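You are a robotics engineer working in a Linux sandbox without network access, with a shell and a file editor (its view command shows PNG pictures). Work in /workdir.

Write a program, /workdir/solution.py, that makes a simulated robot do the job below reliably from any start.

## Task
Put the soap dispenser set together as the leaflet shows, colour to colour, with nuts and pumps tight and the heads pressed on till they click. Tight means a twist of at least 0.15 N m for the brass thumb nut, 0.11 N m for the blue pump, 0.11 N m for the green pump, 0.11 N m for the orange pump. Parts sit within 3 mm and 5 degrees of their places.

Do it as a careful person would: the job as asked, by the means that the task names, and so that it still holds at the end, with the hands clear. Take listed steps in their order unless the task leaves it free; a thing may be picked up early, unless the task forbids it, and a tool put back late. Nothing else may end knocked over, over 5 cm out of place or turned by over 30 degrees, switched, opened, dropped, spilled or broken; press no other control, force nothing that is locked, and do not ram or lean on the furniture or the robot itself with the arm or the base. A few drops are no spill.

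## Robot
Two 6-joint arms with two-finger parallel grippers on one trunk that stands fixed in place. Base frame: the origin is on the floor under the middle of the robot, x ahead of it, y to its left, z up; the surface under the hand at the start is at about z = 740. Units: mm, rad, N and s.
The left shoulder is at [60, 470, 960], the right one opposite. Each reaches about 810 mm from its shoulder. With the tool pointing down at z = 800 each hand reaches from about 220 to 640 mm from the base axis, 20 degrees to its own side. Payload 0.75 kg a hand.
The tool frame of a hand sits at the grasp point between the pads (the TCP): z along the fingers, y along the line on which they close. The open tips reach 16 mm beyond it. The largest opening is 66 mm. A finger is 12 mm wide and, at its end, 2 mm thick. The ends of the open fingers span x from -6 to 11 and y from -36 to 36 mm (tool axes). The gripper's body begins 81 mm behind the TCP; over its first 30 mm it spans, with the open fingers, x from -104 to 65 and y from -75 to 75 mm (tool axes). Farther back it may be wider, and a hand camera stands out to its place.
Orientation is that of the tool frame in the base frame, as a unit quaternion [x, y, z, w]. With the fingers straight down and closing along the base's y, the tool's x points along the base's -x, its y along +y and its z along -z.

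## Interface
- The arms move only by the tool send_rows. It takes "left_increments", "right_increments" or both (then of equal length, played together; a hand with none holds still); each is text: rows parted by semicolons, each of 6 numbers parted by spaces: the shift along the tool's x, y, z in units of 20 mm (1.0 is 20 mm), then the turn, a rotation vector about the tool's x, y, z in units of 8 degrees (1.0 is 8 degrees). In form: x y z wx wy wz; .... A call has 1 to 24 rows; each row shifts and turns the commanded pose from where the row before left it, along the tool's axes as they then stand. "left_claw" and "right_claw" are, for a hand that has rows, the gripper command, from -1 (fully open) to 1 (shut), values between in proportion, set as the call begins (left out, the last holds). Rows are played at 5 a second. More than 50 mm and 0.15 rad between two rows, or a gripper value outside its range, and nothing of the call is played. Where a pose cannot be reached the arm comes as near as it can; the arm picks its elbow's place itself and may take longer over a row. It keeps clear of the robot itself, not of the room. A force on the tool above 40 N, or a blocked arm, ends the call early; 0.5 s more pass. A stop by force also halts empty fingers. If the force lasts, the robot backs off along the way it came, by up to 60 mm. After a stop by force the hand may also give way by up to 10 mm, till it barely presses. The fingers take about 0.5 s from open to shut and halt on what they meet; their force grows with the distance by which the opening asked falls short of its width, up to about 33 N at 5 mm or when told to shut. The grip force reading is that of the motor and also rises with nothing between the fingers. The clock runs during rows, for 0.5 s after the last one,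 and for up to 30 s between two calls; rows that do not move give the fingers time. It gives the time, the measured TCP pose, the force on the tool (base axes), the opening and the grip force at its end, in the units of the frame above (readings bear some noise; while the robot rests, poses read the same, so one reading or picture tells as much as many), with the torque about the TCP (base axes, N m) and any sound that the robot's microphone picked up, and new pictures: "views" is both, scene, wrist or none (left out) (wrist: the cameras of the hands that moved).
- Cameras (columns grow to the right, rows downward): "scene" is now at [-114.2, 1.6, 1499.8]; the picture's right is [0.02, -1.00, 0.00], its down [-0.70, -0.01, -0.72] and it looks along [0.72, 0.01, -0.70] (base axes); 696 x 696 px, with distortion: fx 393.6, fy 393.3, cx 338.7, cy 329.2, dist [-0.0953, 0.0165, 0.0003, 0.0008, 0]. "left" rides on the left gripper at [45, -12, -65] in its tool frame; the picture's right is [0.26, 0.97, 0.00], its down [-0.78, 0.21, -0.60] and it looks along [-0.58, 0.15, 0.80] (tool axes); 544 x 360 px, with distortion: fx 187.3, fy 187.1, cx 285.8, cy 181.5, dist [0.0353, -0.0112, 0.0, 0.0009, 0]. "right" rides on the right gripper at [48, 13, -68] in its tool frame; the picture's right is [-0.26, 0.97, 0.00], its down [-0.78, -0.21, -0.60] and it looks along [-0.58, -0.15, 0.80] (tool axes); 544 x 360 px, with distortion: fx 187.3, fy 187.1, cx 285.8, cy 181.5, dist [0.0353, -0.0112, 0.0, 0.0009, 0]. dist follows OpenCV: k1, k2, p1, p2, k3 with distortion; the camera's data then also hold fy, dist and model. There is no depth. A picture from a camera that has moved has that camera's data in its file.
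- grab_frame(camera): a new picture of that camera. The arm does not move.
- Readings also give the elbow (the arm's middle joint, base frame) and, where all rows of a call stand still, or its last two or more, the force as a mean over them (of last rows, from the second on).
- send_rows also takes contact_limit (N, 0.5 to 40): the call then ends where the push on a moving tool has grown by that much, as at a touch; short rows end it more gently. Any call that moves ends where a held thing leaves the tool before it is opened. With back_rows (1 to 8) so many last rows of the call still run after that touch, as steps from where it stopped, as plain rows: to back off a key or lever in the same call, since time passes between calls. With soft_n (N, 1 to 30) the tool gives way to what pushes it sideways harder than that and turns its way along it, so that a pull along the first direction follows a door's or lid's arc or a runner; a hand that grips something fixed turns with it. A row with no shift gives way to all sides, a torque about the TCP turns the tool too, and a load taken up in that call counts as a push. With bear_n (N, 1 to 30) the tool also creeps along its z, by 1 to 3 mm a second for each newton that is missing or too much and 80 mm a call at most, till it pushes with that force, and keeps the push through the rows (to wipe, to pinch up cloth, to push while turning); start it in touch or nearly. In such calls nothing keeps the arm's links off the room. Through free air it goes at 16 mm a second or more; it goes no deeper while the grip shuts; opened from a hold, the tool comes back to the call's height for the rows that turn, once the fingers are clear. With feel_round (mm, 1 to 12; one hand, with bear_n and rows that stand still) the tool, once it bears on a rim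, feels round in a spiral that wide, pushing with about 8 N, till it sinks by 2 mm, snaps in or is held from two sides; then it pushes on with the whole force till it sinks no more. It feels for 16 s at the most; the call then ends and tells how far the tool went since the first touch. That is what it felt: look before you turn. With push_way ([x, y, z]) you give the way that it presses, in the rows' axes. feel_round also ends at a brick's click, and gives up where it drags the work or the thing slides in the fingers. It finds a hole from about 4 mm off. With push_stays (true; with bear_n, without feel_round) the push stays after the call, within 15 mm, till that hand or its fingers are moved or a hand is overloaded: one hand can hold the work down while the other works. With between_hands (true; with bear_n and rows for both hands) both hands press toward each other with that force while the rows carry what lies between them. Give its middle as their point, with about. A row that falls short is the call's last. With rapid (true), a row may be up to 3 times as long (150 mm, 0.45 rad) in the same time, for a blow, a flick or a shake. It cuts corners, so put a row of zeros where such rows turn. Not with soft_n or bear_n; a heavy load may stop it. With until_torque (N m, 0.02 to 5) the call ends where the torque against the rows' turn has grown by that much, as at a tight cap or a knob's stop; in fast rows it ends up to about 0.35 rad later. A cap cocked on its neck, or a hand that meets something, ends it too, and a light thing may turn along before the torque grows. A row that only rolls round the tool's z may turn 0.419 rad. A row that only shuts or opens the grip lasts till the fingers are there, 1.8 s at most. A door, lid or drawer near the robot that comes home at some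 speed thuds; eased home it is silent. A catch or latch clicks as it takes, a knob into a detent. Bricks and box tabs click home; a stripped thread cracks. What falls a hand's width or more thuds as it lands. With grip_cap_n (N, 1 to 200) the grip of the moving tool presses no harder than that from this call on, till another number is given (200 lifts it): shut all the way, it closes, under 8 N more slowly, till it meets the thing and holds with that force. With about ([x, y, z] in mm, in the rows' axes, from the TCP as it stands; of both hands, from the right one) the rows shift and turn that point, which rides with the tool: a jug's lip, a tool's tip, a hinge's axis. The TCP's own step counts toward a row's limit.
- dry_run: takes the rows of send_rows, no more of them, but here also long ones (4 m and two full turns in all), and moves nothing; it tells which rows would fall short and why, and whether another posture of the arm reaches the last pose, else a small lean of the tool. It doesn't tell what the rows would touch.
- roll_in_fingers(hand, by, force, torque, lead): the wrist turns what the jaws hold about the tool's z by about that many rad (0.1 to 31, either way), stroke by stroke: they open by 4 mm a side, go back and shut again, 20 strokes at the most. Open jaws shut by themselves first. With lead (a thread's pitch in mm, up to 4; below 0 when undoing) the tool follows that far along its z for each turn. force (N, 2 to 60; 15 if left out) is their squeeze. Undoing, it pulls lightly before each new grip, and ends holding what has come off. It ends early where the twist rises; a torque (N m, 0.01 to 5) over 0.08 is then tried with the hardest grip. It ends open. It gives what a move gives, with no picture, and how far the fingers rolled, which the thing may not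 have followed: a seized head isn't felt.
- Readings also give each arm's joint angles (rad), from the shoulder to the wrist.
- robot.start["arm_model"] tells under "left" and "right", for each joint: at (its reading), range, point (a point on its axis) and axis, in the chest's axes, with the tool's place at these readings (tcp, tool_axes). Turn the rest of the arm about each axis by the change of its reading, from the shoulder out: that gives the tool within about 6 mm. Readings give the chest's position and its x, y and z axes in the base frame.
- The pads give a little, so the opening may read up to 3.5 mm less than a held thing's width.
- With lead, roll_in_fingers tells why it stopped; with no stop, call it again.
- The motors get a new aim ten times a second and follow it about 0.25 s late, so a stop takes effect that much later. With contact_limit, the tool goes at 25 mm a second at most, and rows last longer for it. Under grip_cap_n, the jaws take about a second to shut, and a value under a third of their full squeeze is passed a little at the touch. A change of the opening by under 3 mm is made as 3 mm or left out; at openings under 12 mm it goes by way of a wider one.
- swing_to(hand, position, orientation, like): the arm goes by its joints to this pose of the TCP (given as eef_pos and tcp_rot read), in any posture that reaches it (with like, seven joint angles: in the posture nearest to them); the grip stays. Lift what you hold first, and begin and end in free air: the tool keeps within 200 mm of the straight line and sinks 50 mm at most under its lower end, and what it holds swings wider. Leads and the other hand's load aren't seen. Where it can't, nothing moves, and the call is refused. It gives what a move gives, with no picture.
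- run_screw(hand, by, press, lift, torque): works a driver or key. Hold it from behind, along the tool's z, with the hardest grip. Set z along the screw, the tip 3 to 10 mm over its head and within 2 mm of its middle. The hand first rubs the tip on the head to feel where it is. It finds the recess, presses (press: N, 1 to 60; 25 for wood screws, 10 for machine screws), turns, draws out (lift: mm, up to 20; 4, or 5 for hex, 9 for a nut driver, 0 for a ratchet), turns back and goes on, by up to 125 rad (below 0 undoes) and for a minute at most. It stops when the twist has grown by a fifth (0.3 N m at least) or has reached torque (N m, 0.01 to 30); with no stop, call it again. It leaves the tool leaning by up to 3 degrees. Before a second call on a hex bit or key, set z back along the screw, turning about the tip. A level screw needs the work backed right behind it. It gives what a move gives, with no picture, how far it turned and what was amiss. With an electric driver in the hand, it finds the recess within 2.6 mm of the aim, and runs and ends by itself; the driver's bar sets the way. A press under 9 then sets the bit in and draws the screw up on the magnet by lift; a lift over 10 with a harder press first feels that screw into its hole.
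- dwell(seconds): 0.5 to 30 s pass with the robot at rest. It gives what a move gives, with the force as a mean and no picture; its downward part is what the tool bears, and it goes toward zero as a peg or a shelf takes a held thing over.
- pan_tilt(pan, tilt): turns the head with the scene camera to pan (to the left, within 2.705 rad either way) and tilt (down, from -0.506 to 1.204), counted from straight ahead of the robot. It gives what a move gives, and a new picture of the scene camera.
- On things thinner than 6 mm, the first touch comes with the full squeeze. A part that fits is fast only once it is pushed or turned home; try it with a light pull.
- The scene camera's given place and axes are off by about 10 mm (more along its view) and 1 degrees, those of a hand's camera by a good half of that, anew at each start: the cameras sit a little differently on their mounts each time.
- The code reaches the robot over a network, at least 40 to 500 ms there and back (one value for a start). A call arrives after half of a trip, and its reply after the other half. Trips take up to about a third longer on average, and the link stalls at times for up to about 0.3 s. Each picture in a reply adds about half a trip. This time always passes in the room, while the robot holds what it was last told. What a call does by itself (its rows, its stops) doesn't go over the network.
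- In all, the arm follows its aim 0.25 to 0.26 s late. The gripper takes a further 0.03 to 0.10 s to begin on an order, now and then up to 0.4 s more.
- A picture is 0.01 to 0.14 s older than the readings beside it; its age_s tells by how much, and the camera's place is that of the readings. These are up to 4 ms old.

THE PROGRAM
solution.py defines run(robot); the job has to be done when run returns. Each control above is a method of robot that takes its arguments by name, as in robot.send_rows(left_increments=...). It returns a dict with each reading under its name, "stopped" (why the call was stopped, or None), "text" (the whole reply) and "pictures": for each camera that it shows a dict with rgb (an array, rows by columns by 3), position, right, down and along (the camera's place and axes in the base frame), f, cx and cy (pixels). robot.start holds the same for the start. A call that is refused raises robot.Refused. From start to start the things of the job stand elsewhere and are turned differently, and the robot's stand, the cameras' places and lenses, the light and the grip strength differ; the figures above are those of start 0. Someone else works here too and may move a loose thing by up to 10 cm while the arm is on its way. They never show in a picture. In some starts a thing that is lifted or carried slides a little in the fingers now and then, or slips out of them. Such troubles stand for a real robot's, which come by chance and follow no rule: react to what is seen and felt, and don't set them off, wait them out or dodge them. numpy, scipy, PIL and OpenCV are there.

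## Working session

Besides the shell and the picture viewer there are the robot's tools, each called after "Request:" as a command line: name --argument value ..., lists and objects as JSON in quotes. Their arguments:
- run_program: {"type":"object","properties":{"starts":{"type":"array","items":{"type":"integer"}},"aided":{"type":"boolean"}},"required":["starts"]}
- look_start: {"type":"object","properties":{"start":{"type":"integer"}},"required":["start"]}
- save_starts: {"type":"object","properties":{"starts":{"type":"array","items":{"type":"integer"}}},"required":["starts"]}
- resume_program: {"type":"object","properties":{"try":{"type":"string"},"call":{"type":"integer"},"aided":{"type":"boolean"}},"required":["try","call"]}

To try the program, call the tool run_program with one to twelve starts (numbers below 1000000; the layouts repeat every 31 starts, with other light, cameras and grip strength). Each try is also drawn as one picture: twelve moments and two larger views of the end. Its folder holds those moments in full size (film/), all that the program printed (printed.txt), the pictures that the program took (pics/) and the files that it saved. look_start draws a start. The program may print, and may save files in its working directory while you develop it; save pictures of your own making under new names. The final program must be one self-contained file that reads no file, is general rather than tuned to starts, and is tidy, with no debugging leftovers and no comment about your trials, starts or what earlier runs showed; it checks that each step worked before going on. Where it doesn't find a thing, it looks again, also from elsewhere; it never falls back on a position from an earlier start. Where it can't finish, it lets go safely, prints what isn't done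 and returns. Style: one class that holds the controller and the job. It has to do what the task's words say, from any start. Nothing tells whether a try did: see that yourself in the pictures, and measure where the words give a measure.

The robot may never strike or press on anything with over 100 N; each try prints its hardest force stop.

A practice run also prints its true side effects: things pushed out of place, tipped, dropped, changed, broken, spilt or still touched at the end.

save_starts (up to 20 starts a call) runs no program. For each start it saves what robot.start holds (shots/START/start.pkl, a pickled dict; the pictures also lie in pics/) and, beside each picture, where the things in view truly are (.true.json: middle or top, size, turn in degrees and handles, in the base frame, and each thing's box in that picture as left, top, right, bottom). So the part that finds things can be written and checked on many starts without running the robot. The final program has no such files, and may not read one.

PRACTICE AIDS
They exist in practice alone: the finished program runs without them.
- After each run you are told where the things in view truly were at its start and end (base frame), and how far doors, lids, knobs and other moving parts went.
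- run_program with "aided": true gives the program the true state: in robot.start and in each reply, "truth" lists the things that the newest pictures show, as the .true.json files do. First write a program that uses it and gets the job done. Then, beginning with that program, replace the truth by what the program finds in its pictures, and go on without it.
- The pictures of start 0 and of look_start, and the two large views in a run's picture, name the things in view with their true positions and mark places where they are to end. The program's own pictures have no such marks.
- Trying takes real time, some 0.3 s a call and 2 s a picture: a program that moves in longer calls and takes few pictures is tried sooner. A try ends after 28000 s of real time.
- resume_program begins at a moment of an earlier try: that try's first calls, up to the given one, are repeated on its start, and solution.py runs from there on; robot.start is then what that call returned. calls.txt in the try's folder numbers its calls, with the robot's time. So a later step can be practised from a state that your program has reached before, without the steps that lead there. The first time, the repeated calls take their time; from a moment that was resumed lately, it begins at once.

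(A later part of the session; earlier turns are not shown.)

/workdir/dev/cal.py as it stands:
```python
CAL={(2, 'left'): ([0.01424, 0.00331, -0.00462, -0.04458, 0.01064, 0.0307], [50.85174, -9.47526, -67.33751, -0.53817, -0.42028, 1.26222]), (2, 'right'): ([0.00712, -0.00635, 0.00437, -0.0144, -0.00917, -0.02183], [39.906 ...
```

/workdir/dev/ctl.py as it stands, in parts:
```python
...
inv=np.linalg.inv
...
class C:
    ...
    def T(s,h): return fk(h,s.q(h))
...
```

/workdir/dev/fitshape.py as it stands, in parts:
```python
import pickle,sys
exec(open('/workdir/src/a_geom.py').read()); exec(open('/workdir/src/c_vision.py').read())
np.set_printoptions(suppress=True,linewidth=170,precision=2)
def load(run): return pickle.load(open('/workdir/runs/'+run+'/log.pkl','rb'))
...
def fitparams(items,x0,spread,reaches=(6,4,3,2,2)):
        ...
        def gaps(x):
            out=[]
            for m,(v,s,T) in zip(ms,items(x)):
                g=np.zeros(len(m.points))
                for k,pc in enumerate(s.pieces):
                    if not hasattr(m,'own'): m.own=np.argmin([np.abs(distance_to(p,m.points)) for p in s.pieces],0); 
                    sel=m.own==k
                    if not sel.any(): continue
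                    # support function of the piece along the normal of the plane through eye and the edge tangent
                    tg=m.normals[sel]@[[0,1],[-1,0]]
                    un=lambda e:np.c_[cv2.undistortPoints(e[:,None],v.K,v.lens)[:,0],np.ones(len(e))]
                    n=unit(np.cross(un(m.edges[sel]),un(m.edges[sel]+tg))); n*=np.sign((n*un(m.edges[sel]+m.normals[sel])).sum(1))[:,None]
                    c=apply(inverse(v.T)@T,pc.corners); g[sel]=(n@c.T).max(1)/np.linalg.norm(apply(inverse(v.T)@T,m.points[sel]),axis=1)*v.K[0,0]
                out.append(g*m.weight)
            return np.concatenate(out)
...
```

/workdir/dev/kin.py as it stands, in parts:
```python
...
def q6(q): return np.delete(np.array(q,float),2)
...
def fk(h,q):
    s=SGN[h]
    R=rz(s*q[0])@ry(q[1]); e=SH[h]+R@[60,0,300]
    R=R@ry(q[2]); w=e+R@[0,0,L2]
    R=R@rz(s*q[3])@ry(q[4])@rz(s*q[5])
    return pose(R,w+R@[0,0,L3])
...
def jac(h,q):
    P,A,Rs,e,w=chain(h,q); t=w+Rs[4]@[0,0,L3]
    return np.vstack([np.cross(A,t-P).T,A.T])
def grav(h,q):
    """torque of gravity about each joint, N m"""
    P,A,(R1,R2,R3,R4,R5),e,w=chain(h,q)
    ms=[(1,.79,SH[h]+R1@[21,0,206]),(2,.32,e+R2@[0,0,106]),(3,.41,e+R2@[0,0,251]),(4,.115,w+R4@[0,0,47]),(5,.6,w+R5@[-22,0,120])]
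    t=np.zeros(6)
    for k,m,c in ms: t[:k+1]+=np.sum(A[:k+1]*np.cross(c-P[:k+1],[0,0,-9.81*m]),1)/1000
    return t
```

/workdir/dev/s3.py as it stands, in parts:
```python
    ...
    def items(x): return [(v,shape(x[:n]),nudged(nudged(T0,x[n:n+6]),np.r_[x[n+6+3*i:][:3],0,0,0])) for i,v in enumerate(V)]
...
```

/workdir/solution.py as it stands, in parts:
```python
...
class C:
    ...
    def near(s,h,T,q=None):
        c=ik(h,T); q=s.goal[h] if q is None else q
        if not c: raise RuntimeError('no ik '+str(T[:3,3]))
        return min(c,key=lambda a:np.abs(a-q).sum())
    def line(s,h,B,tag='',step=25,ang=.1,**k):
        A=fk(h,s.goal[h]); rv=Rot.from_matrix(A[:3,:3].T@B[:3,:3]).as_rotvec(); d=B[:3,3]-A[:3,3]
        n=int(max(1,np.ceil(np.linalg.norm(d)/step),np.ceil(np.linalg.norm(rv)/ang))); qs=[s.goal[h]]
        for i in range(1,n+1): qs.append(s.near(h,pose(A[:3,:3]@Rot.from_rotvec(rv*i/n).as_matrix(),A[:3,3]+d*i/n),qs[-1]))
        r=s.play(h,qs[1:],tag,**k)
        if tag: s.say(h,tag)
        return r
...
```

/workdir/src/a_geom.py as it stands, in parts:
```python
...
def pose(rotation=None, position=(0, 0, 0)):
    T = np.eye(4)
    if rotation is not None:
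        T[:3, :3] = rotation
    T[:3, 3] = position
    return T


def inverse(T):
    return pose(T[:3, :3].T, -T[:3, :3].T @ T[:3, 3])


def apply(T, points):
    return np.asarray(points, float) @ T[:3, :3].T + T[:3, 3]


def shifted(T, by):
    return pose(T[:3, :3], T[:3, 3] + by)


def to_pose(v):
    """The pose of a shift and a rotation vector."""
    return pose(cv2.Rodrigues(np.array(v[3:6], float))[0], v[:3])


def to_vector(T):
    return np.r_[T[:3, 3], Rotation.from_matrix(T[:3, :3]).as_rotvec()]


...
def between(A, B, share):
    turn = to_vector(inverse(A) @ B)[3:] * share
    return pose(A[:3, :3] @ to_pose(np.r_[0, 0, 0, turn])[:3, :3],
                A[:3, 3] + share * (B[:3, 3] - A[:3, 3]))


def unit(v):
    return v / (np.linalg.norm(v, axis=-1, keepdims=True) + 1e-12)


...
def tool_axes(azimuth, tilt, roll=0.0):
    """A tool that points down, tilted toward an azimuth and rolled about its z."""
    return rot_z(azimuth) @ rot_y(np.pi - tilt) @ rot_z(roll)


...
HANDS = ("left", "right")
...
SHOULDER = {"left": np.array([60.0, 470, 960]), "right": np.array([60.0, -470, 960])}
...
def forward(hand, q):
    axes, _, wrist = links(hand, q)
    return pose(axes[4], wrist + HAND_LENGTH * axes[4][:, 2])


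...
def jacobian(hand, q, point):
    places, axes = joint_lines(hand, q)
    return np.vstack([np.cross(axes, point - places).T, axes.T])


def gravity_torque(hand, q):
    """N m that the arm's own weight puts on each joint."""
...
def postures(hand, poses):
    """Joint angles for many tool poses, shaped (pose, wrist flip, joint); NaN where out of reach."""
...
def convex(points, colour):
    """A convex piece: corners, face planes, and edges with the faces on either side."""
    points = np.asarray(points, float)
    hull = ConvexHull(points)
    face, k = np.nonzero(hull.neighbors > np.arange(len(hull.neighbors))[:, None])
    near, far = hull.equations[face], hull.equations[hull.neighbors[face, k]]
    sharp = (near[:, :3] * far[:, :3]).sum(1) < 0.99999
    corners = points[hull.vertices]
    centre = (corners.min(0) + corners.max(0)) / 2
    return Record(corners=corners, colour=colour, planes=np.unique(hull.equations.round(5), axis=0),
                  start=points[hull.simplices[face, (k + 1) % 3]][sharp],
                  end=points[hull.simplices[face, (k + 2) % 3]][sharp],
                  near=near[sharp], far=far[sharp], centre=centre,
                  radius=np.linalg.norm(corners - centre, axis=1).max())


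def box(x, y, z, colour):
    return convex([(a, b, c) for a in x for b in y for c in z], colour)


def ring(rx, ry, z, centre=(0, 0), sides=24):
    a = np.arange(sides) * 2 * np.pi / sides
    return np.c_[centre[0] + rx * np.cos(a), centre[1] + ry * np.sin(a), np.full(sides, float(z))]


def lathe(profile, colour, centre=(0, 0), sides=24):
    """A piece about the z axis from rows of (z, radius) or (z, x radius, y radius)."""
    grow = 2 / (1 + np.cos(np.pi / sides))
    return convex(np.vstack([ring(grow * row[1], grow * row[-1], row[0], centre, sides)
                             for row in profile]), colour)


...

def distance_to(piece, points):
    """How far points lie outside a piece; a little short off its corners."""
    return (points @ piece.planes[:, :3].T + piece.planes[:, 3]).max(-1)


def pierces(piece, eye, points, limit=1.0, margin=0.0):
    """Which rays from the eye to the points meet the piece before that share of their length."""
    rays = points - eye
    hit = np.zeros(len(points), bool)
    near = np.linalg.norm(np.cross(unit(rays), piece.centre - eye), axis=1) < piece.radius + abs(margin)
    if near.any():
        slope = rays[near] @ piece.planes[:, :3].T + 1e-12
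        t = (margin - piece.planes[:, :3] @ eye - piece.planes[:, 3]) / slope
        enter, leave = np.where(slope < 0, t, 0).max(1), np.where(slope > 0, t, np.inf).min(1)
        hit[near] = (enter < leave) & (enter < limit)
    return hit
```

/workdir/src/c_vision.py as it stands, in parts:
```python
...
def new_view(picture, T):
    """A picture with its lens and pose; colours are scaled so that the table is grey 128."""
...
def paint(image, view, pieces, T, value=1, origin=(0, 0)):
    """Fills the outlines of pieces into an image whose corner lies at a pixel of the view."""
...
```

```bash
cd /workdir/dev && python3 - <<'E'
import pickle
from kin import *
np.set_printoptions(suppress=True,linewidth=170,precision=1)
L=pickle.load(open('/workdir/runs/010_start3/log.pkl','rb'))
def refine(d,h='left'):
    q=q6(d[h+'_joint angles']); T=fk(h,q); J=jac(h,q)
    e=np.r_[d[h+'_eef_pos']-T[:3,3],(Rot.from_quat(d[h+'_tcp_rot'])*Rot.from_matrix(T[:3,:3]).inv()).as_rotvec()]
    W=np.r_[[1/.05]*3,[1/.0006]*3]; A=J*W[:,None]
    return q+np.linalg.solve(A.T@A+np.eye(6)/.0003**2,A.T@(W*e)), e
c0=None
for i,d in enumerate(L):
    if 'cmd' in d:
        q,e=refine(d)
        if c0 is None: c0=d['cmd']; print(grav('left',q))
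        if d['tag']!='stair' or i%2 or i<20: print(d['tag'],'%5.1f'%((d['cmd']-c0)[0]*1e3),(q-c0)*1e3,' err',(q-d['cmd'])*1e3,e[:3],d['left_wrist_force'])
E
```

```text
[ 0.   7.   3.8  0.1  0.4 -0. ]
still   0.0 [ 1.5  5.5 -0.3 -1.6  7.   4.6]  err [ 1.5  5.5 -0.3 -1.6  7.   4.6] [-0.1 -0.1  0.5] [0.8, -0.5, 3.2]
still   0.0 [ 1.5  5.7  0.1 -1.6  7.   4.6]  err [ 1.5  5.7  0.1 -1.6  7.   4.6] [-0.2 -0.   0.2] [1.3, -0.1, 3.5]
still   0.0 [ 1.4  6.7  0.2 -1.5  6.9  4.6]  err [ 1.4  6.7  0.2 -1.5  6.9  4.6] [-0.1 -0.  -0.4] [1.0, -0.2, 3.8]
still   0.0 [ 1.5  7.1  0.4 -1.5  6.9  4.7]  err [ 1.5  7.1  0.4 -1.5  6.9  4.7] [-0.2 -0.  -0.7] [0.5, 0.1, 2.5]
still   0.0 [ 1.4  7.7  0.2 -1.5  7.1  4.7]  err [ 1.4  7.7  0.2 -1.5  7.1  4.7] [-0.2  0.1  0.1] [0.2, 0.2, 2.6]
stair   1.0 [ 1.3  7.3  3.4 -1.2  3.5  3.1]  err [ 0.3  6.3  2.4 -2.2  2.5  2.1] [-0.4  0.2  0.2] [2.2, -1.7, 4.0]
stair   2.0 [ 1.2  7.4  5.4 -1.3  3.4  4.8]  err [-0.8  5.4  3.4 -3.3  1.4  2.8] [-0.3  0.3  0.2] [0.5, -1.0, 3.0]
stair   3.0 [1.9 9.2 5.3 2.  5.7 5.1]  err [-1.1  6.2  2.3 -1.   2.7  2.1] [-0.6 -0.1  0.4] [-1.0, 1.8, 1.1]
stair   4.0 [1.5 9.  7.5 2.  5.8 5.1]  err [-2.5  5.   3.5 -2.   1.8  1.1] [-0.5  0.2  0.4] [1.5, -2.6, 3.6]
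stair   5.0 [1.7 9.2 8.6 1.7 3.7 5.2]  err [-3.3  4.2  3.6 -3.3 -1.3  0.2] [-0.2  0.6  0.2] [1.5, -1.3, 4.7]
stair   6.0 [ 2.  10.6  9.9  5.6  2.6  4.9]  err [-4.   4.6  3.9 -0.4 -3.4 -1.1] [-0.1  0.3  0.9] [0.3, -0.9, 3.3]
stair   7.0 [ 5.2 13.2 10.5  5.6 10.5  9.6]  err [-1.8  6.2  3.5 -1.4  3.5  2.6] [-0.7 -0.2 -0.3] [-2.0, 1.9, 2.2]
stair   8.0 [ 5.4 13.4 10.9  5.4 10.6 10. ]  err [-2.6  5.4  2.9 -2.6  2.6  2. ] [-0.   0.7 -0.6] [1.0, 0.6, 3.1]
stair   9.0 [ 6.7 17.3 14.1 12.7 10.1  3. ]  err [-2.3  8.3  5.1  3.7  1.1 -6. ] [-0.4 -0.1 -0.2] [-1.7, 2.5, 1.0]
stair  10.0 [ 8.6 18.3 14.1 10.5 10.3  9.7]  err [-1.4  8.3  4.1  0.5  0.3 -0.3] [-0.3  0.   0.4] [-2.3, 3.0, 1.9]
stair  11.0 [ 8.5 18.3 14.6 10.5 10.5  9.7]  err [-2.5  7.3  3.6 -0.5 -0.5 -1.3] [-0.4  0.2  0.2] [1.8, -1.0, 3.7]
stair  12.0 [ 8.7 18.6 15.3 13.4 14.3  9.9]  err [-3.3  6.6  3.3  1.4  2.3 -2.1] [-0.   0.4  0.2] [-1.4, 1.1, 2.0]
stair  13.0 [ 8.9 21.4 14.7 13.4 14.   9.6]  err [-4.1  8.4  1.7  0.4  1.  -3.4] [0.1 0.2 0.5] [-1.3, 2.0, 3.3]
stair  15.0 [10.9 24.1 16.2 17.3 15.9 11.6]  err [-4.1  9.1  1.2  2.3  0.9 -3.4] [-0.4  0.7 -0.5] [1.4, -2.1, 3.5]
stair  17.0 [15.1 28.9 17.6 17.2 26.4 15.5]  err [-1.9 11.9  0.6  0.2  9.4 -1.5] [-0.2  0.4 -0.2] [-5.0, 5.1, -0.1]
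stair  19.0 [17.2 28.7 20.9 17.7 22.1 18.7]  err [-1.8  9.7  1.9 -1.3  3.1 -0.3] [-0.5 -0.4  0.3] [2.4, -2.5, 3.4]
stair  21.0 [20.  29.1 28.2 20.6 24.1 22.8]  err [-1.   8.1  7.2 -0.4  3.1  1.8] [-0.1  0.2 -0.1] [-0.9, 1.1, 0.9]
stair  23.0 [21.6 28.8 33.2 20.7 21.4 22.8]  err [-1.4  5.8 10.2 -2.3 -1.6 -0.2] [0.1 0.4 0.1] [3.0, -2.0, 2.3]
stair  25.0 [24.5 29.  35.5 26.2 29.2 23.7]  err [-0.5  4.  10.5  1.2  4.2 -1.3] [ 0.1  0.6 -0.2] [-2.1, 2.4, 1.2]
stair  27.0 [25.3 29.7 39.8 26.5 21.4 25.6]  err [-1.7  2.7 12.8 -0.5 -5.6 -1.4] [-0.1  0.1  0.8] [2.8, -2.4, 2.9]
stair  29.0 [25.6 30.  42.4 31.4 24.6 25.6]  err [-3.4  1.  13.4  2.4 -4.4 -3.4] [-0.4  0.1  0.5] [2.3, -1.5, 3.1]
stair  29.0 [29.3 36.  42.8 31.3 31.5 32.5]  err [ 0.3  7.  13.8  2.3  2.5  3.5] [-0.4  0.4 -0.3] [-4.4, 3.6, -0.3]
stair  27.0 [28.5 36.4 40.9 26.2 29.6 29.9]  err [ 1.5  9.4 13.9 -0.8  2.6  2.9] [-0.1  0.7 -0.5] [-0.8, 0.0, 0.0]
stair  25.0 [25.9 37.  31.2 26.7 38.7 25.7]  err [ 0.9 12.   6.2  1.7 13.7  0.7] [-0.5 -0.1  0.6] [-7.7, 7.6, -2.0]
stair  23.0 [26.5 37.  31.  21.  35.3 25.8]  err [ 3.5 14.   8.  -2.  12.3  2.8] [-0.7 -0.4  0.6] [-5.4, 6.2, -0.9]
stair  21.0 [23.4 36.8 30.9 20.5 24.1 22.8]  err [ 2.4 15.8  9.9 -0.5  3.1  1.8] [-0.2  0.   0.7] [-2.0, 0.4, -0.7]
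stair  19.0 [21.4 37.4 29.6 20.3 21.7 20.8]  err [ 2.4 18.4 10.6  1.3  2.7  1.8] [-0.   0.7  0.2] [3.2, -2.8, -0.5]
stair  17.0 [16.6 36.9 27.6 22.3 21.2 13.5]  err [-0.4 19.9 10.6  5.3  4.2 -3.5] [-0.2 -0.1  0.8] [0.0, 0.0, -1.0]
stair  15.0 [13.5 35.9 29.1 22.3 15.7  8.5]  err [-1.5 20.9 14.1  7.3  0.7 -6.5] [-0.6  0.4 -0.3] [1.9, -3.0, -0.9]
stair  13.0 [13.1 35.9 28.2 17.3 12.4  6.8]  err [ 0.1 22.9 15.2  4.3 -0.6 -6.2] [-0.1  0.2  0. ] [0.7, 0.0, -2.1]
stair  11.0 [12.4 36.  26.2 17.2 14.   6.7]  err [ 1.4 25.  15.2  6.2  3.  -4.3] [ 0.2  0.5 -0.1] [-2.3, 1.6, -4.1]
stair   9.0 [12.4 35.4 26.  12.2 12.4  6.6]  err [ 3.4 26.4 17.   3.2  3.4 -2.4] [0.2 0.5 0.4] [-2.6, 2.5, -4.0]
stair   7.0 [ 8.1 34.6 22.6 12.3 10.1  2.6]  err [ 1.1 27.6 15.6  5.3  3.1 -4.4] [-0.2  0.3 -0.6] [0.7, -1.6, -3.5]
stair   5.0 [ 6.3 33.3 20.6 12.7  9.  -0.3]  err [ 1.3 28.3 15.6  7.7  4.  -5.3] [-0.  -0.1  0.6] [2.1, -0.8, -3.9]
stair   3.0 [ 4.2 33.2 13.6  8.1 10.1 -2.6]  err [ 1.2 30.2 10.6  5.1  7.1 -5.6] [0.  0.1 0.6] [3.5, -2.9, -3.6]
stair   1.0 [ 1.5 32.8 12.9  6.9  9.7  1.9]  err [ 0.5 31.8 11.9  5.9  8.7  0.9] [-0.6  0.2 -0.2] [0.6, -1.1, -2.9]
stair  -1.0 [ 0.3 31.4 12.4  3.5  0.7  1.9]  err [ 1.3 32.4 13.4  4.5  1.7  2.9] [-0.   0.7  0.8] [5.9, -6.0, -3.4]
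stair  -3.0 [-1.3 30.1 10.   1.   0.3  1.4]  err [ 1.7 33.1 13.   4.   3.3  4.4] [0.1 0.5 0.6] [5.5, -4.4, -3.5]
stair  -5.0 [-4.  29.8  4.2 -0.2 -0.2 -2. ]  err [ 1.  34.8  9.2  4.8  4.8  3. ] [ 0.2 -0.1  1. ] [4.5, -4.7, -2.5]
stair  -7.0 [-5.7 29.  -2.4 -3.3  2.6 -4.1]  err [ 1.3 36.   4.6  3.7  9.6  2.9] [ 0.  -0.2  0.2] [-2.0, 0.6, -5.6]
stair  -9.0 [-6.  27.  -3.7 -6.7  0.6 -4.4]  err [ 3.  36.   5.3  2.3  9.6  4.6] [-0.1  0.4 -0.1] [0.9, -0.6, -4.9]
stair -11.0 [ -7.9  23.1  -4.  -10.8  -6.6  -4.2]  err [ 3.1 34.1  7.   0.2  4.4  6.8] [-0.1  0.2  0.6] [6.0, -5.8, -2.6]
stair -13.0 [-11.   22.7  -9.1 -10.6  -1.5 -11.4]  err [ 2.  35.7  3.9  2.4 11.5  1.6] [-0.1  0.3  0.8] [2.3, -2.2, -2.8]
stair -15.0 [-12.9  21.4 -10.5 -12.3 -11.5 -14.1]  err [ 2.1 36.4  4.5  2.7  3.5  0.9] [-0.3  0.3  0.2] [2.6, -2.4, -4.1]
stair -17.0 [-13.2  20.4 -18.  -12.6  -1.5 -16.4]  err [ 3.8 37.4 -1.   4.4 15.5  0.6] [-0.2  0.6 -0.6] [-1.2, 0.3, -5.3]
stair -19.0 [-17.6  19.7 -19.1 -13.3 -11.9 -21.2]  err [ 1.4 38.7 -0.1  5.7  7.1 -2.2] [-0.2 -0.   0.3] [6.1, -4.9, -3.0]
still2 -19.0 [-17.7  19.2 -19.4 -13.5 -12.  -21.2]  err [ 1.3 38.2 -0.4  5.5  7.  -2.2] [-0.1 -0.   0.7] [5.2, -4.4, -2.7]
still2 -19.0 [-17.7  18.1 -19.4 -13.5 -11.9 -21.3]  err [ 1.3 37.1 -0.4  5.5  7.1 -2.3] [-0.1 -0.   0.7] [4.1, -3.7, -2.8]
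still2 -19.0 [-17.9  18.  -20.4 -13.7 -11.3 -21.3]  err [ 1.1 37.  -1.4  5.3  7.7 -2.3] [-0.3  0.4  0.4] [4.9, -3.5, -1.9]
still2 -19.0 [-18.2  17.8 -20.6 -13.8 -11.3 -21.4]  err [ 0.8 36.8 -1.6  5.2  7.7 -2.4] [-0.1  0.5  0.6] [4.2, -4.4, -2.5]
steps  30.0 [ 29.2  11.2  19.   27.7 -22.7  25.7]  err [ -0.8  41.2 -11.   -2.3   7.3  -4.3] [-0.1  0.1  0.5] [10.0, -10.7, -1.0]
steps  35.0 [ 32.    7.1  21.4  31.2 -24.4  34.7]  err [ -3.   42.1 -13.6  -3.8  10.6  -0.3] [-0.2  0.4  0.4] [10.0, -8.8, -1.7]
steps  40.0 [ 35.3   0.1  31.5  36.5 -32.   39.8]  err [-4.7 40.1 -8.5 -3.5  8.  -0.2] [ 0.2  0.6 -0.8] [8.2, -9.6, -0.4]
steps  50.0 [ 47.7 -12.8  47.4  41.5 -46.7  51.8]  err [-2.3 37.2 -2.6 -8.5  3.3  1.8] [ 0.   0.4 -0.3] [10.0, -9.6, 0.2]
steps  70.0 [ 63.5 -41.1  73.3  69.2 -64.6  63. ]  err [-6.5 28.9  3.3 -0.8  5.4 -7. ] [ 0.1  0.5 -0. ] [9.4, -10.3, 0.5]
steps 100.0 [ 94.  -67.3  96.8 101.5 -88.9  86.5]  err [ -6.   32.7  -3.2   1.5  11.1 -13.5] [-0.4 -0.3  0.3] [9.2, -10.2, 0.4]
steps 105.0 [ 97.2 -71.7 101.2 111.7 -94.2  93.8]  err [ -7.8  33.3  -3.8   6.7  10.8 -11.2] [-0.1  0.1 -0.2] [9.3, -9.7, 0.6]
steps 110.0 [102.2 -74.5 104.5 109.3 -95.6 102.6]  err [-7.8 35.5 -5.5 -0.7 14.4 -7.4] [-0.2  0.3  0.1] [9.7, -9.5, 0.9]
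steps  50.0 [ 47.6 -46.4  60.1  55.6 -39.4  49.9]  err [-2.4  3.6 10.1  5.6 10.6 -0.1] [-0.2  0.7 -0.2] [-7.8, 8.6, -2.2]
steps  45.0 [ 46.7 -42.   58.3  52.7 -38.2  43. ]  err [ 1.7  3.  13.3  7.7  6.8 -2. ] [-0.8  0.3 -0.5] [-7.1, 7.7, -1.9]
steps  40.0 [ 41.9 -33.7  52.8  42.  -38.5  39.9]  err [ 1.9  6.3 12.8  2.   1.5 -0.1] [-0.7  0.  -0.5] [-7.4, 8.3, -1.7]
steps  30.0 [ 30.4 -23.   44.9  36.3 -31.6  30.6]  err [ 0.4  7.  14.9  6.3 -1.6  0.6] [-0.1  0.   0.1] [-8.8, 8.8, -1.7]
steps  10.0 [ 10.2  -3.6  29.2  12.6 -16.1  15.6]  err [ 0.2  6.4 19.2  2.6 -6.1  5.6] [-0.5 -0.3 -0.3] [-7.4, 8.4, -1.9]
steps -20.0 [-19.9  28.4  -9.2 -15.6  26.  -18.2]  err [ 0.1  8.4 10.8  4.4  6.   1.8] [-0.   0.1  0.4] [-9.2, 8.1, -1.6]
steps -25.0 [-22.   33.3 -14.4 -19.4  27.8 -19.4]  err [ 3.   8.3 10.6  5.6  2.8  5.6] [0.1 0.1 0.6] [-8.4, 7.6, -2.2]
eased  30.0 [ 27.7   4.   28.9  22.6 -22.7  32.7]  err [-2.3 34.  -1.1 -7.4  7.3  2.7] [-0.3 -0.1  0.7] [9.6, -9.5, -1.0]
eased  40.0 [ 38.7  -1.5  33.4  34.9 -29.5  42.6]  err [-1.3 38.5 -6.6 -5.1 10.5  2.6] [-0.9 -0.4  0.1] [7.6, -8.2, -1.1]
eased  70.0 [ 68.1 -32.2  63.3  62.6 -62.6  71. ]  err [-1.9 37.8 -6.7 -7.4  7.4  1. ] [0.2 0.7 0. ] [8.2, -7.6, -0.8]
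eased  50.0 [ 52.9 -32.7  61.8  50.1 -48.1  55.5]  err [ 2.9 17.3 11.8  0.1  1.9  5.5] [-0.2  0.6  0.1] [-3.1, 3.1, -2.3]
eased  45.0 [ 44.6 -32.4  52.5  50.5 -38.5  41.6]  err [-0.4 12.6  7.5  5.5  6.5 -3.4] [-0.4  0.1  0.1] [-6.0, 6.6, -2.4]
eased  10.0 [ 12.1   0.4  14.7  10.6 -10.2   6.6]  err [ 2.1 10.4  4.7  0.6 -0.2 -3.4] [-0.8 -0.   0.1] [-0.2, 0.0, 2.5]
eased -20.0 [-20.9  31.5 -15.9 -13.9  24.6 -25.1]  err [-0.9 11.5  4.1  6.1  4.6 -5.1] [0.2 0.8 0.8] [-0.2, 1.2, 1.2]
```

```bash
cd /workdir
python3 - <<'E'
s=open('src/a_geom.py').read()
s=s.replace('''    corners = points[hull.vertices]
    centre = (corners.min(0) + corners.max(0)) / 2
''','''    corners = points[hull.vertices]
    centre = (corners.min(0) + corners.max(0)) / 2
''')
s=s.replace('''near=near[sharp], far=far[sharp], centre=centre,
                  radius=''','''near=near[sharp], far=far[sharp], centre=centre, half=corners.max(0) - centre, round=False,
                  radius=''')
s=s.replace('''    return convex(np.vstack([ring(grow * row[1], grow * row[-1], row[0], centre, sides)
                             for row in profile]), colour)
''','''    piece = convex(np.vstack([ring(grow * row[1], grow * row[-1], row[0], centre, sides)
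                              for row in profile]), colour)
    piece.round = True
    return piece
''')
a=s.index('def distance_to'); b=s.index('def pierces')
s=s[:a]+'''def distance_to(piece, points):
    """How far points lie outside the box, or for a round piece the cylinder, that holds a piece."""
    off = np.abs(points - piece.centre)
    if piece.round:
        squeeze = piece.half[0] / piece.half[1]
        beyond = np.stack([np.hypot(off[:, 0], off[:, 1] * squeeze) - piece.half[0], off[:, 2] - piece.half[2]])
    else:
        beyond = (off - piece.half).T
    return np.sqrt((np.maximum(beyond, 0) ** 2).sum(0)) + np.minimum(beyond.max(0), 0)


'''+s[b:]
open('src/a_geom.py','w').write(s)
s=open('dev/fitshape.py').read()
s=s.replace("np.abs(distance_to(p,m.points))","np.abs((m.points@p.planes[:,:3].T+p.planes[:,3]).max(-1))")
open('dev/fitshape.py','w').write(s)
E
cat > src/b_shapes.py <<'E'
# ------------------------------------------------------ the set and the hand

TABLE = 740.0
COLOURS = ("blue", "green", "orange")
WELLS = {"blue": 85.0, "green": 0.0, "orange": -85.0}
POSTS = (143.0, -143.0)
WELL_FLOOR, POST_TOP, STUD_TOP = 10.0, 107.0, 125.5
NECK_TOP = WELL_FLOOR + 120


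def shape(kind, colour, pieces, holes=()):
    corners = np.vstack([piece.corners for piece in pieces])
    return Record(kind=kind, colour=colour, pieces=pieces, holes=holes, corners=corners,
                  low=corners.min(0), high=corners.max(0))


def bottle_shape(colour):
    return shape("bottle", colour, [
        lathe([(0, 23.3, 34.5), (58, 23.3, 34.5), (72, 21.5, 28.5)], colour, sides=32),
        lathe([(72, 21.5, 28.5), (84, 17, 21)], colour),
        lathe([(84, 17, 21), (96, 11.5, 11.5)], colour),
        lathe([(96, 11), (120, 11)], colour)])


def pump_shape(colour):
    return shape("pump", colour, [
        lathe([(0, 15), (18, 15)], colour), lathe([(18, 7.5), (26, 7.5)], colour, sides=16),
        lathe([(26, 4), (38, 4)], "white", sides=16), lathe([(-30, 2), (-18.6, 6), (0, 6)], "white", sides=16),
        lathe([(-98, 2), (-30, 2)], "white", sides=12)])


def head_shape(colour):
    spout = [(x, side * half, z) for x, half in ((8, 7.3), (35.5, 3)) for side in (1, -1) for z in (15, 21.5)]
    return shape("head", colour, [lathe([(13, 13), (21.3, 13), (23, 11.2)], colour),
                                  lathe([(0, 8), (13, 8)], colour, sides=16), convex(spout, colour)])


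BOTTLES = {colour: bottle_shape(colour) for colour in COLOURS}
PUMPS = {colour: pump_shape(colour) for colour in COLOURS}
HEADS = {colour: head_shape(colour) for colour in COLOURS}
NUT = shape("nut", "brass", [lathe([(6, 12), (17, 12)], "brass"), lathe([(0, 7.6), (6, 7.6)], "brass", sides=16)])
STAND = shape("stand", "dark", [box((-42.5, 42.5), (-160, 160), (0, 30), "dark")]
              + [lathe([(30, 6.5), (POST_TOP, 6.5)], "metal", (0, y), 16) for y in POSTS]
              + [lathe([(POST_TOP, 3), (STUD_TOP, 3)], "metal", (0, y), 12) for y in POSTS])
BAR = shape("bar", "metal", [box((-21, 21), (-158, 158), (0, 6), "metal")],
            [(0, y, 6, 13) for y in WELLS.values()] + [(0, y, 6, 3.5) for y in POSTS])
REST = shape("rest", "wood", [box((-30, 30), (y - 6, y + 6), (0, 16), "wood") for y in (110, -110)])
PEG_BOARD = shape("peg board", "wood", [box((-30, 30), (-100, 100), (0, 12), "wood")]
                  + [lathe([(12, 7), (24, 3)], None, (0, y), 8) for y in (-65, 0, 65)])
HOLDER = shape("holder", "metal", [box((-20, 20), (-105, 105), (105, 108), "metal"),
                                   box((-40, 40), (-105, 105), (0, 4), "metal")]
               + [box((-20, 20), (y - 2, y + 2), (4, 105), "metal") for y in (103, -103)],
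               [(0, y, 108, 7) for y in (-70, 0, 70)])

PAD = np.array([3.0, 0.0, 10.0])
OPEN = 66.0
MOUNTS = {"left": to_pose([47.8, -12.2, -67.4, -0.544, -0.419, 1.263]),
          "right": to_pose([47.8, 12.7, -68.7, -0.448, -0.583, 1.760])}


def finger_ends(gap):
    """The tapering ends of the fingers, as the hand's camera sees them."""
    corners = [(x, y, z) for z, xs, ys in ((16.5, (0, 6.5), (0.1, 1.8)), (-30, (-18.5, 21), (3.2, 24)))
               for x in xs for y in ys]
    return shape("fingers", "dark", [convex([(x, side * (gap / 2 + y), z) for x, y, z in corners], "dark")
                                     for side in (1, -1)])


def finger_roots(gap):
    return [box(x, (side * (gap / 2 + 1), side * (gap / 2 + 30)), z, None) for side in (1, -1)
            for x, z in (((10, 37), (-60, -33)), ((-30, 23), (-60, -29)))]


def filled(x, y, z, radius):
    """Balls (x, y, z, radius) that fill a box."""
    axes = [np.linspace(low + radius, high - radius, max(2, int(np.ceil((high - low) / (1.4 * radius)))))
            if high - low > 2 * radius else [(low + high) / 2] for low, high in (x, y, z)]
    return [(a, b, c, 1.15 * radius) for a in axes[0] for b in axes[1] for c in axes[2]]


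@lru_cache(maxsize=None)
def hand_balls(gap):
    """The gripper as balls in the tool frame."""
    balls = (filled((-38, 32), (-78, 78), (-101, -72), 14.5) + filled((44, 68), (-26, 26), (-94, -68), 12)
             + filled((-118, -40), (-26, 26), (-141, -90), 18) + filled((-42, 42), (-36, 36), (-150, -100), 24)
             + [(0, 0, -175, 36), (0, 0, -205, 36)])
    finger = filled((-28, 32), (4, 32), (-72, -34), 14)
    for z in (15.2, 12, 8.5, 4.5, 0, -5, -11, -18, -26):
        share = (16.5 - z) / 46.5
        radius = max(1.4, 0.9 + 9.5 * share)
        low, high = -0.5 - 18 * share + radius, 7 + 14 * share - radius
        finger += [(x, 3.1 * share + radius, z, radius) for x in np.linspace(low, high, 3)]
    return np.array(balls + [(x, side * (gap / 2 + y), z, r) for side in (1, -1) for x, y, z, r in finger])


def part_balls(model):
    """A part as balls in its own frame."""
    balls = []
    for piece in model.pieces:
        radius = max(piece.half.min(), 3.0)
        spans = [np.linspace(-1, 1, int(np.ceil(2 * (half - radius) / radius)) + 1) * (half - radius)
                 if half > radius + 0.5 else [0.0] for half in piece.half]
        grid = np.array([(x, y, z) for x in spans[0] for y in spans[1] for z in spans[2]])
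        if piece.round and len(spans[0]) > 1:
            size = np.abs(grid[:, :2]).max(0)
            grid[:, :2] /= np.maximum(np.linalg.norm(grid[:, :2] / size, axis=1), 1)[:, None]
        balls += [(*(piece.centre + point), radius) for point in grid]
    return np.array(balls)


E
cat > src/e_motion.py <<'E'
# --------------------------------------------------------------- the program

STIFFNESS = np.array([43.0, 160, 227, 78, 37, 10.4])
SAG = np.array([0, 2.8, 1.6, 8, 7, 0]) / 1000
FRICTION = np.array([2, 13, 7, 3, 3, 2]) / 1000
ROW_UNITS = np.r_[[20.0] * 3, [np.radians(8)] * 3]


class Setback(Exception):
    """A step did not work out and has to be tried anew."""


class Assembler:
    """Holds the controller, what is known of the table, and the job."""

    def __init__(self, robot):
        self.robot = robot
        self.reading = robot.start
        self.arms = {}
        for hand in HANDS:
            q = self.read_joints(hand)
            self.arms[hand] = Record(offset=np.zeros(6), mount=MOUNTS[hand], aim=q - SAG * gravity_torque(hand, q),
                                     goal=q, drag=np.zeros(6), trim=np.zeros(6), push=np.zeros(3),
                                     held=None, grip=None)
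        self.things = {}

    # ---- moving the arms

    def read_joints(self, hand):
        """The motors' angles, refined by the finer reading of the tool's place."""
        q = np.delete(np.array(self.reading[hand + "_joint angles"], float), 2)
        place = forward(hand, q)[:3, 3]
        J = jacobian(hand, q, place)[:3]
        return q + J.T @ np.linalg.solve(J @ J.T + 2e4 * np.eye(3), self.reading[hand + "_eef_pos"] - place)

    def joints(self, hand):
        return self.read_joints(hand) + self.arms[hand].offset

    def tool(self, hand):
        return forward(hand, self.joints(hand))

    def target(self, hand):
        return forward(hand, self.arms[hand].goal)

    def gap(self, hand):
        return float(self.reading[hand + "_finger_gap"])

    def note(self, reply):
        if "time" in reply:
            self.reading = reply
        return reply

    def command_for(self, hand, q):
        """The motors' aim that brings the soft joints to q, against weight, friction and the wanted push."""
        arm = self.arms[hand]
        torque = jacobian(hand, q, apply(forward(hand, q), PAD))[:3].T @ arm.push / 1000
        return q - arm.offset - SAG * gravity_torque(hand, q) + arm.drag + arm.trim + torque / STIFFNESS

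    def send(self, hand, aims, **options):
        """Plays a list of the motors' aims; a call that is cut short is a setback."""
        arm = self.arms[hand]
        poses = [forward(hand, aim) for aim in [arm.aim] + aims]
        rows = []
        for before, after in zip(poses, poses[1:]):
            step = to_vector(inverse(before) @ after)
            parts = int(max(np.linalg.norm(step[:3]) / 48, np.linalg.norm(step[3:]) / 0.145)) + 1
            marks = [between(before, after, k / parts) for k in range(parts + 1)]
            rows += [to_vector(inverse(a) @ b) / ROW_UNITS for a, b in zip(marks, marks[1:])]
        arm.aim = aims[-1]
        for first in range(0, len(rows), 24):
            text = "; ".join(" ".join(f"{value:.5f}" for value in row) for row in rows[first:first + 24])
            reply = self.note(self.robot.send_rows(**{hand + "_increments": text}, **options))
            if reply["stopped"] or "out of reach" in reply["text"]:
                arm.aim, arm.goal = self.read_joints(hand), self.joints(hand)
                arm.drag, arm.trim, arm.push = np.zeros(6), np.zeros(6), np.zeros(3)
                raise Setback(f"the {hand} arm stopped: {reply['stopped'] or 'out of reach'}")
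        return reply

    def play(self, hand, path, push=None, **options):
        """Moves through joint angles; the push (N, base axes) is reached at the last of them."""
        arm = self.arms[hand]
        pushes = np.linspace(arm.push, arm.push if push is None else np.array(push, float), len(path) + 1)[1:]
        aims = []
        for q, arm.push in zip(path, pushes):
            arm.drag = np.clip(arm.drag + 8 * (q - arm.goal), -FRICTION, FRICTION)
            arm.goal = q
            aims.append(self.command_for(hand, q))
        return self.send(hand, aims, **options)

    def joint_path(self, hand, poses, q=None):
        """Joint angles that follow poses without a jump; None where the arm can't."""
        q = self.arms[hand].goal if q is None else q
        path = []
        for options in postures(hand, np.array(poses)):
            jumps = np.nan_to_num(np.abs(options - q).max(1), nan=9)
            if jumps.min() > 0.6:
                return None
            q = options[jumps.argmin()]
            path.append(q)
        return path

    def follow(self, hand, poses, **options):
        path = self.joint_path(hand, poses)
        if path is None:
            raise Setback(f"the {hand} arm can't follow its way")
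        return self.play(hand, path, **options)

    def slide(self, hand, T, step=20.0, **options):
        """Moves the tool along a straight line."""
        return self.follow(hand, straight(self.target(hand), T, step), **options)

    def settle(self, hand, tolerance=1.0, tries=6):
        """Corrects what the soft joints fell short, by their readings."""
        arm = self.arms[hand]
        for _ in range(tries):
            miss = apply(self.target(hand), PAD) - apply(self.tool(hand), PAD)
            if np.linalg.norm(miss * [1, 1, 0.7]) < tolerance:
                break
            short = arm.goal - self.joints(hand)
            driven = np.abs(arm.drag) > 0.9 * FRICTION
            arm.trim = np.clip(arm.trim + 0.5 * driven * np.clip(short, -0.012, 0.012), -0.03, 0.03)
            arm.drag = np.clip(short / 0.002, -1, 1) * FRICTION
            self.send(hand, [self.command_for(hand, arm.goal)])

    def swing(self, hand, q):
        """Goes by the joints; this also sets the commanded pose anew."""
        arm = self.arms[hand]
        arm.drag, arm.trim = np.clip(8 * (q - self.joints(hand)), -FRICTION, FRICTION), np.zeros(6)
        aim = self.command_for(hand, q)
        T = forward(hand, aim)
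        try:
            reply = self.note(self.robot.swing_to(hand=hand, position=T[:3, 3].tolist(), like=np.insert(aim, 2, 0).tolist(),
                                                  orientation=Rotation.from_matrix(T[:3, :3]).as_quat().tolist()))
        except self.robot.Refused as refusal:
            raise Setback(f"the {hand} arm can't swing: {refusal}") from None
        arm.aim, arm.goal = aim, q
        if reply["stopped"]:
            arm.aim, arm.goal = self.read_joints(hand), self.joints(hand)
            raise Setback(f"the {hand} arm stopped: {reply['stopped']}")

    def set_gap(self, hand, gap, rows=2, **options):
        claw = float(np.clip(1 - 2 * gap / OPEN, -1, 1))
        return self.send(hand, [self.arms[hand].aim] * rows, **{hand + "_claw": claw}, **options)

    def look(self, hand):
        """A new view of a hand's camera, with the fingers blanked out."""
        arm = self.arms[hand]
        view = new_view(self.robot.grab_frame(camera=hand)["pictures"][hand], arm.mount)
        paint(view.hidden, view, finger_ends(self.gap(hand)).pieces + finger_roots(self.gap(hand)), np.eye(4))
        view.hidden = cv2.dilate(view.hidden, np.ones((7, 7), np.uint8))
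        view.T = self.tool(hand) @ arm.mount
        return view

E
python3 - <<'E'
s=open('src/a_geom.py').read()
s=s.replace('''def unit(v):''','''def straight(A, B, step):
    """Poses from A (left out) to B, about a step apart."""
    move = to_vector(inverse(A) @ B)
    count = int(max(np.linalg.norm(move[:3]), 200 * np.linalg.norm(move[3:])) / step) + 1
    return [between(A, B, k / count) for k in range(1, count + 1)]


def unit(v):''')
open('src/a_geom.py','w').write(s)
E
cat > dev/lab.py <<'E'

import pickle, time
np.set_printoptions(suppress=True,linewidth=200,precision=1)
class Lab(Assembler):
    """experiment helper: fixed calibration, truth, logging"""
    def __init__(s,robot,start):
        super().__init__(robot); s.log=[]
        for h in HANDS:
            a=s.arms[h]; a.offset=np.array(CAL[start,h][0]); a.mount=to_pose(CAL[start,h][1]); a.goal=s.joints(h)
    def say(s,h,tag):
        r=s.reading; G=s.target(h); T=s.tool(h); tq=np.array(r[h+'_ft_torque'])
        extra=[l for l in r['text'].split('\n') if not l.startswith(('left_','right_','chest','head pan','time'))]
        print('%5.1f'%r['time'],h[0],tag,apply(T,PAD),'e',apply(T,PAD)-apply(G,PAD),np.degrees(Rotation.from_matrix(T[:3,:3]@G[:3,:3].T).as_rotvec()),'F',np.array(r[h+'_wrist_force']),'Tz %.2f'%tq[2],'gap',r[h+'_finger_gap'],r[h+'_finger_force'],r['stopped'] or '',*extra)
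    def go(s,h,T):
        q=postures(h,T[None])[0]; d=np.nan_to_num(np.abs(q-s.arms[h].goal).sum(1)+5*(q[:,4]<0),nan=99)
        if d.min()>98: raise RuntimeError('no ik %s'%T[:3,3])
        s.swing(h,q[d.argmin()])
    def shot(s,h,tag,show=()):
        r=s.robot.grab_frame(camera=h); p=r['pictures'][h]
        if h in HANDS: p['T']=s.tool(h)@s.arms[h].mount
        s.log.append(dict(tag=tag,pictures={h:p},truth=r.get('truth'),gap={k:s.gap(k) for k in HANDS},mount={k:s.arms[k].mount for k in HANDS},tool={k:s.tool(k) for k in HANDS}))
        for t in r.get('truth') or []:
            if any(n in t['name'] for n in show): print('      ',t['name'],t['centre'],t['yaw'],t['tilt'],{k:v for k,v in t.items() if k not in('name','centre','yaw','tilt','size','foot_top_z','box')} or '')
        return r.get('truth')
    def save(s): pickle.dump(s.log,open('log.pkl','wb'))
def at(p,az,tilt,roll=0):
    R=tool_axes(*np.radians([az,tilt,roll])); return pose(R,np.array(p,float)-R@PAD)
def azof(h,p): return np.degrees(np.arctan2(p[1]-SHOULDER[h][1],p[0]-60))
def up(T,d): return shifted(T,[0,0,d])
L,R='left','right'
E
cat > mk.sh <<'E'
#!/bin/bash
cat src/a_geom.py src/b_shapes.py src/c_vision.py src/e_motion.py dev/cal.py dev/lab.py "$@" > solution.py
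E
cat > dev/e8.py <<'E'
def bottle(x,h,p,yaw,well,tilt,azp,verbose=True):
    # tool azimuth at place azp; bottle long axis must end along y
    az=min([azp+(yaw-90)+k*180 for k in(-2,-1,0,1,2)],key=lambda a:abs(a-azof(h,p)))
    G=at([p[0],p[1],740+109],az,tilt); x.go(h,up(G,80)); x.set_gap(h,45); x.slide(h,G); x.say(h,'at'); x.settle(h); x.say(h,'settled')
    x.set_gap(h,0,3); x.say(h,'shut')
    x.slide(h,up(G,130)); x.say(h,'lifted'); x.shot(h,'held',['bottle'])
    W=at([well[0],well[1],770+109+6],azp,tilt); x.slide(h,up(W,95)); x.slide(h,W); x.say(h,'over'); x.settle(h,.7); x.say(h,'settled'); x.shot(h,'over',['bottle','stand'])
    for k in range(4):
        x.slide(h,up(W,-8-7*k),3); x.say(h,'down')
    x.shot(h,'in',['bottle','stand'])
    x.set_gap(h,45,3); x.say(h,'open'); x.slide(h,up(W,60)); x.shot(h,'left',['bottle','stand'])
def run(robot):
    x=Lab(robot,2)
    try:
        x.go(R,at([330,-400,1050],10,0))
        bottle(x,L,(396,351),3,(468,135),0,-40)
        bottle(x,L,(271,261),-144,(468,50),25,-60)
        bottle(x,L,(270,388),152,(468,-35),30,-60)
    finally: x.save()
E
./mk.sh dev/e8.py; python3 -c "exec(open('solution.py').read()); print(len(hand_balls(30)),[len(part_balls(m)) for m in (BAR,NUT,PUMPS['blue'],HEADS['blue'],BOTTLES['blue'])])"
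```

```text
166 [1365, 41, 46, 61, 106]
```

Request:
run_program --starts '[2]' --aided true

```text
start 2: the program crashed; ended at 67 s after 43 calls; force stops 0; side effects: none; picture: runs/011_start2/film.png
truly, at the start (base frame, mm): neck bar middle [313.0, 50.0, 759.0], turned -90.0 degrees; blue dispenser bottle middle [396.0, 351.0, 800.0], turned 3.0 degrees; green dispenser bottle middle [271.0, 261.0, 800.0], turned -144.0 degrees; orange dispenser bottle middle [270.0, 388.0, 800.0], turned 152.0 degrees; brass thumb nut middle [453.0, 451.0, 748.0], turned -121.0 degrees; brass thumb nut middle [612.0, 96.0, 748.0], turned 17.0 degrees; blue pump middle [545.0, -73.0, 754.0], turned -104.0 degrees; blue pump head middle [264.0, -304.0, 751.0], turned -155.0 degrees; green pump middle [229.0, -151.0, 746.0], turned 72.0 degrees; green pump head middle [408.0, -236.0, 751.0], turned 3.0 degrees; orange pump middle [378.0, -113.0, 755.0], turned -130.0 degrees; orange pump head middle [386.0, 111.0, 751.0], turned -102.0 degrees; pump holder middle [488.0, -270.0, 794.0], turned -90.0 degrees; peg board middle [348.0, -260.0, 752.0], turned -90.0 degrees; dispenser stand middle [468.0, 50.0, 803.0], turned -90.0 degrees; bar rest middle [313.0, 50.0, 748.0], turned -90.0 degrees
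truly, at the end (base frame, mm): neck bar middle [313.0, 50.0, 759.0], turned -90.0 degrees; blue dispenser bottle middle [468.0, 134.0, 810.0], turned -90.0 degrees; green dispenser bottle middle [468.0, 49.0, 810.0], turned -91.0 degrees; orange dispenser bottle middle [270.0, 388.0, 800.0], turned 152.0 degrees; brass thumb nut middle [453.0, 451.0, 748.0], turned -121.0 degrees; brass thumb nut middle [612.0, 96.0, 748.0], turned 17.0 degrees; blue pump middle [545.0, -73.0, 754.0], turned -104.0 degrees; blue pump head middle [264.0, -304.0, 751.0], turned -155.0 degrees; green pump middle [229.0, -151.0, 746.0], turned 72.0 degrees; green pump head middle [408.0, -236.0, 751.0], turned 3.0 degrees; orange pump middle [378.0, -113.0, 755.0], turned -130.0 degrees; orange pump head middle [386.0, 111.0, 751.0], turned -102.0 degrees; peg board middle [348.0, -260.0, 752.0], turned -90.0 degrees; pump holder middle [488.0, -270.0, 794.0], turned -90.0 degrees; bar rest middle [313.0, 50.0, 748.0], turned -90.0 degrees; dispenser stand middle [468.0, 50.0, 803.0], turned -90.0 degrees
enser bottle [468.0, 49.0, 836.0] -91.0 1 
       orange dispenser bottle [270.0, 388.0, 800.0] 152.0 0 
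       dispenser stand [468.0, 50.0, 803.0] -90.0 0 
 52.9 l down [467.7  49.4 877.9] e [-0.3 -0.6  0.9] [-0.4 -0.2 -0.2] F [ 1.5 -1.4  3.5] Tz -0.11 gap 20.9 33.0  left joints allow a turn about the tool's z of: [2.618, -3.491]
 54.4 l down [469.1  50.9 870.6] e [1.1 0.9 0.6] [-0.2 -0.2 -0.2] F [ 0.5 -0.7  3.7] Tz -0.05 gap 20.9 33.5  left joints allow a turn about the tool's z of: [2.618, -3.491]
 55.9 l down [469.4  50.4 863.4] e [1.4 0.4 0.4] [-0.2 -0.2 -0.3] F [ 0.5 -0.4  3.6] Tz -0.10 gap 20.9 33.1  left joints allow a turn about the tool's z of: [2.618, -3.491]
 57.3 l down [469.4  49.9 859.8] e [ 1.4 -0.1  3.8] [-0.4 -0.5 -0.6] F [ 0.1 -0.1  6.1] Tz -0.14 gap 20.9 32.9  left joints allow a turn about the tool's z of: [2.618, -3.491]
       blue dispenser bottle [468.0, 134.0, 810.0] -90.0 0 
       green dispenser bottle [469.0, 49.0, 810.0] -91.0 1 
       orange dispenser bottle [270.0, 388.0, 800.0] 152.0 0 
       dispenser stand [468.0, 50.0, 803.0] -90.0 0 
 60.3 l open [469.7  49.9 859.9] e [ 1.7 -0.1  3.9] [-0.3 -0.7 -0.7] F [-2.2  1.1 -0.5] Tz 0.03 gap 44.9 0.0  left joints allow a turn about the tool's z of: [2.618, -3.491]
       blue dispenser bottle [468.0, 134.0, 810.0] -90.0 0 
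       green dispenser bottle [468.0, 49.0, 810.0] -91.0 0 
       orange dispenser bottle [270.0, 388.0, 800.0] 152.0 0 
       dispenser stand [468.0, 50.0, 803.0] -90.0 0 
Traceback (most recent call last):
  File "solution.py", line 764, in run
    bottle(x,L,(270,388),152,(468,-35),30,-60)
    ~~~~~~^^^^^^^^^^^^^^^^^^^^^^^^^^^^^^^^^^^^
  File "solution.py", line 750, in bottle
    G=at([p[0],p[1],740+109],az,tilt); x.go(h,up(G,80)); x.set_gap(h,45); x.slide(h,G); x.say(h,'at'); x.settle(h); x.say(h,'settled')
                                                                          ~~~~~~~^^^^^
  File "solution.py", line 672, in slide
    return self.follow(hand, straight(self.target(hand), T, step), **options)
           ~~~~~~~~~~~^^^^^^^^^^^^^^^^^^^^^^^^^^^^^^^^^^^^^^^^^^^^^^^^^^^^^^^
  File "solution.py", line 667, in follow
    raise Setback(f"the {hand} arm can't follow its way")
<run_path>.Setback: the left arm can't follow its way
```

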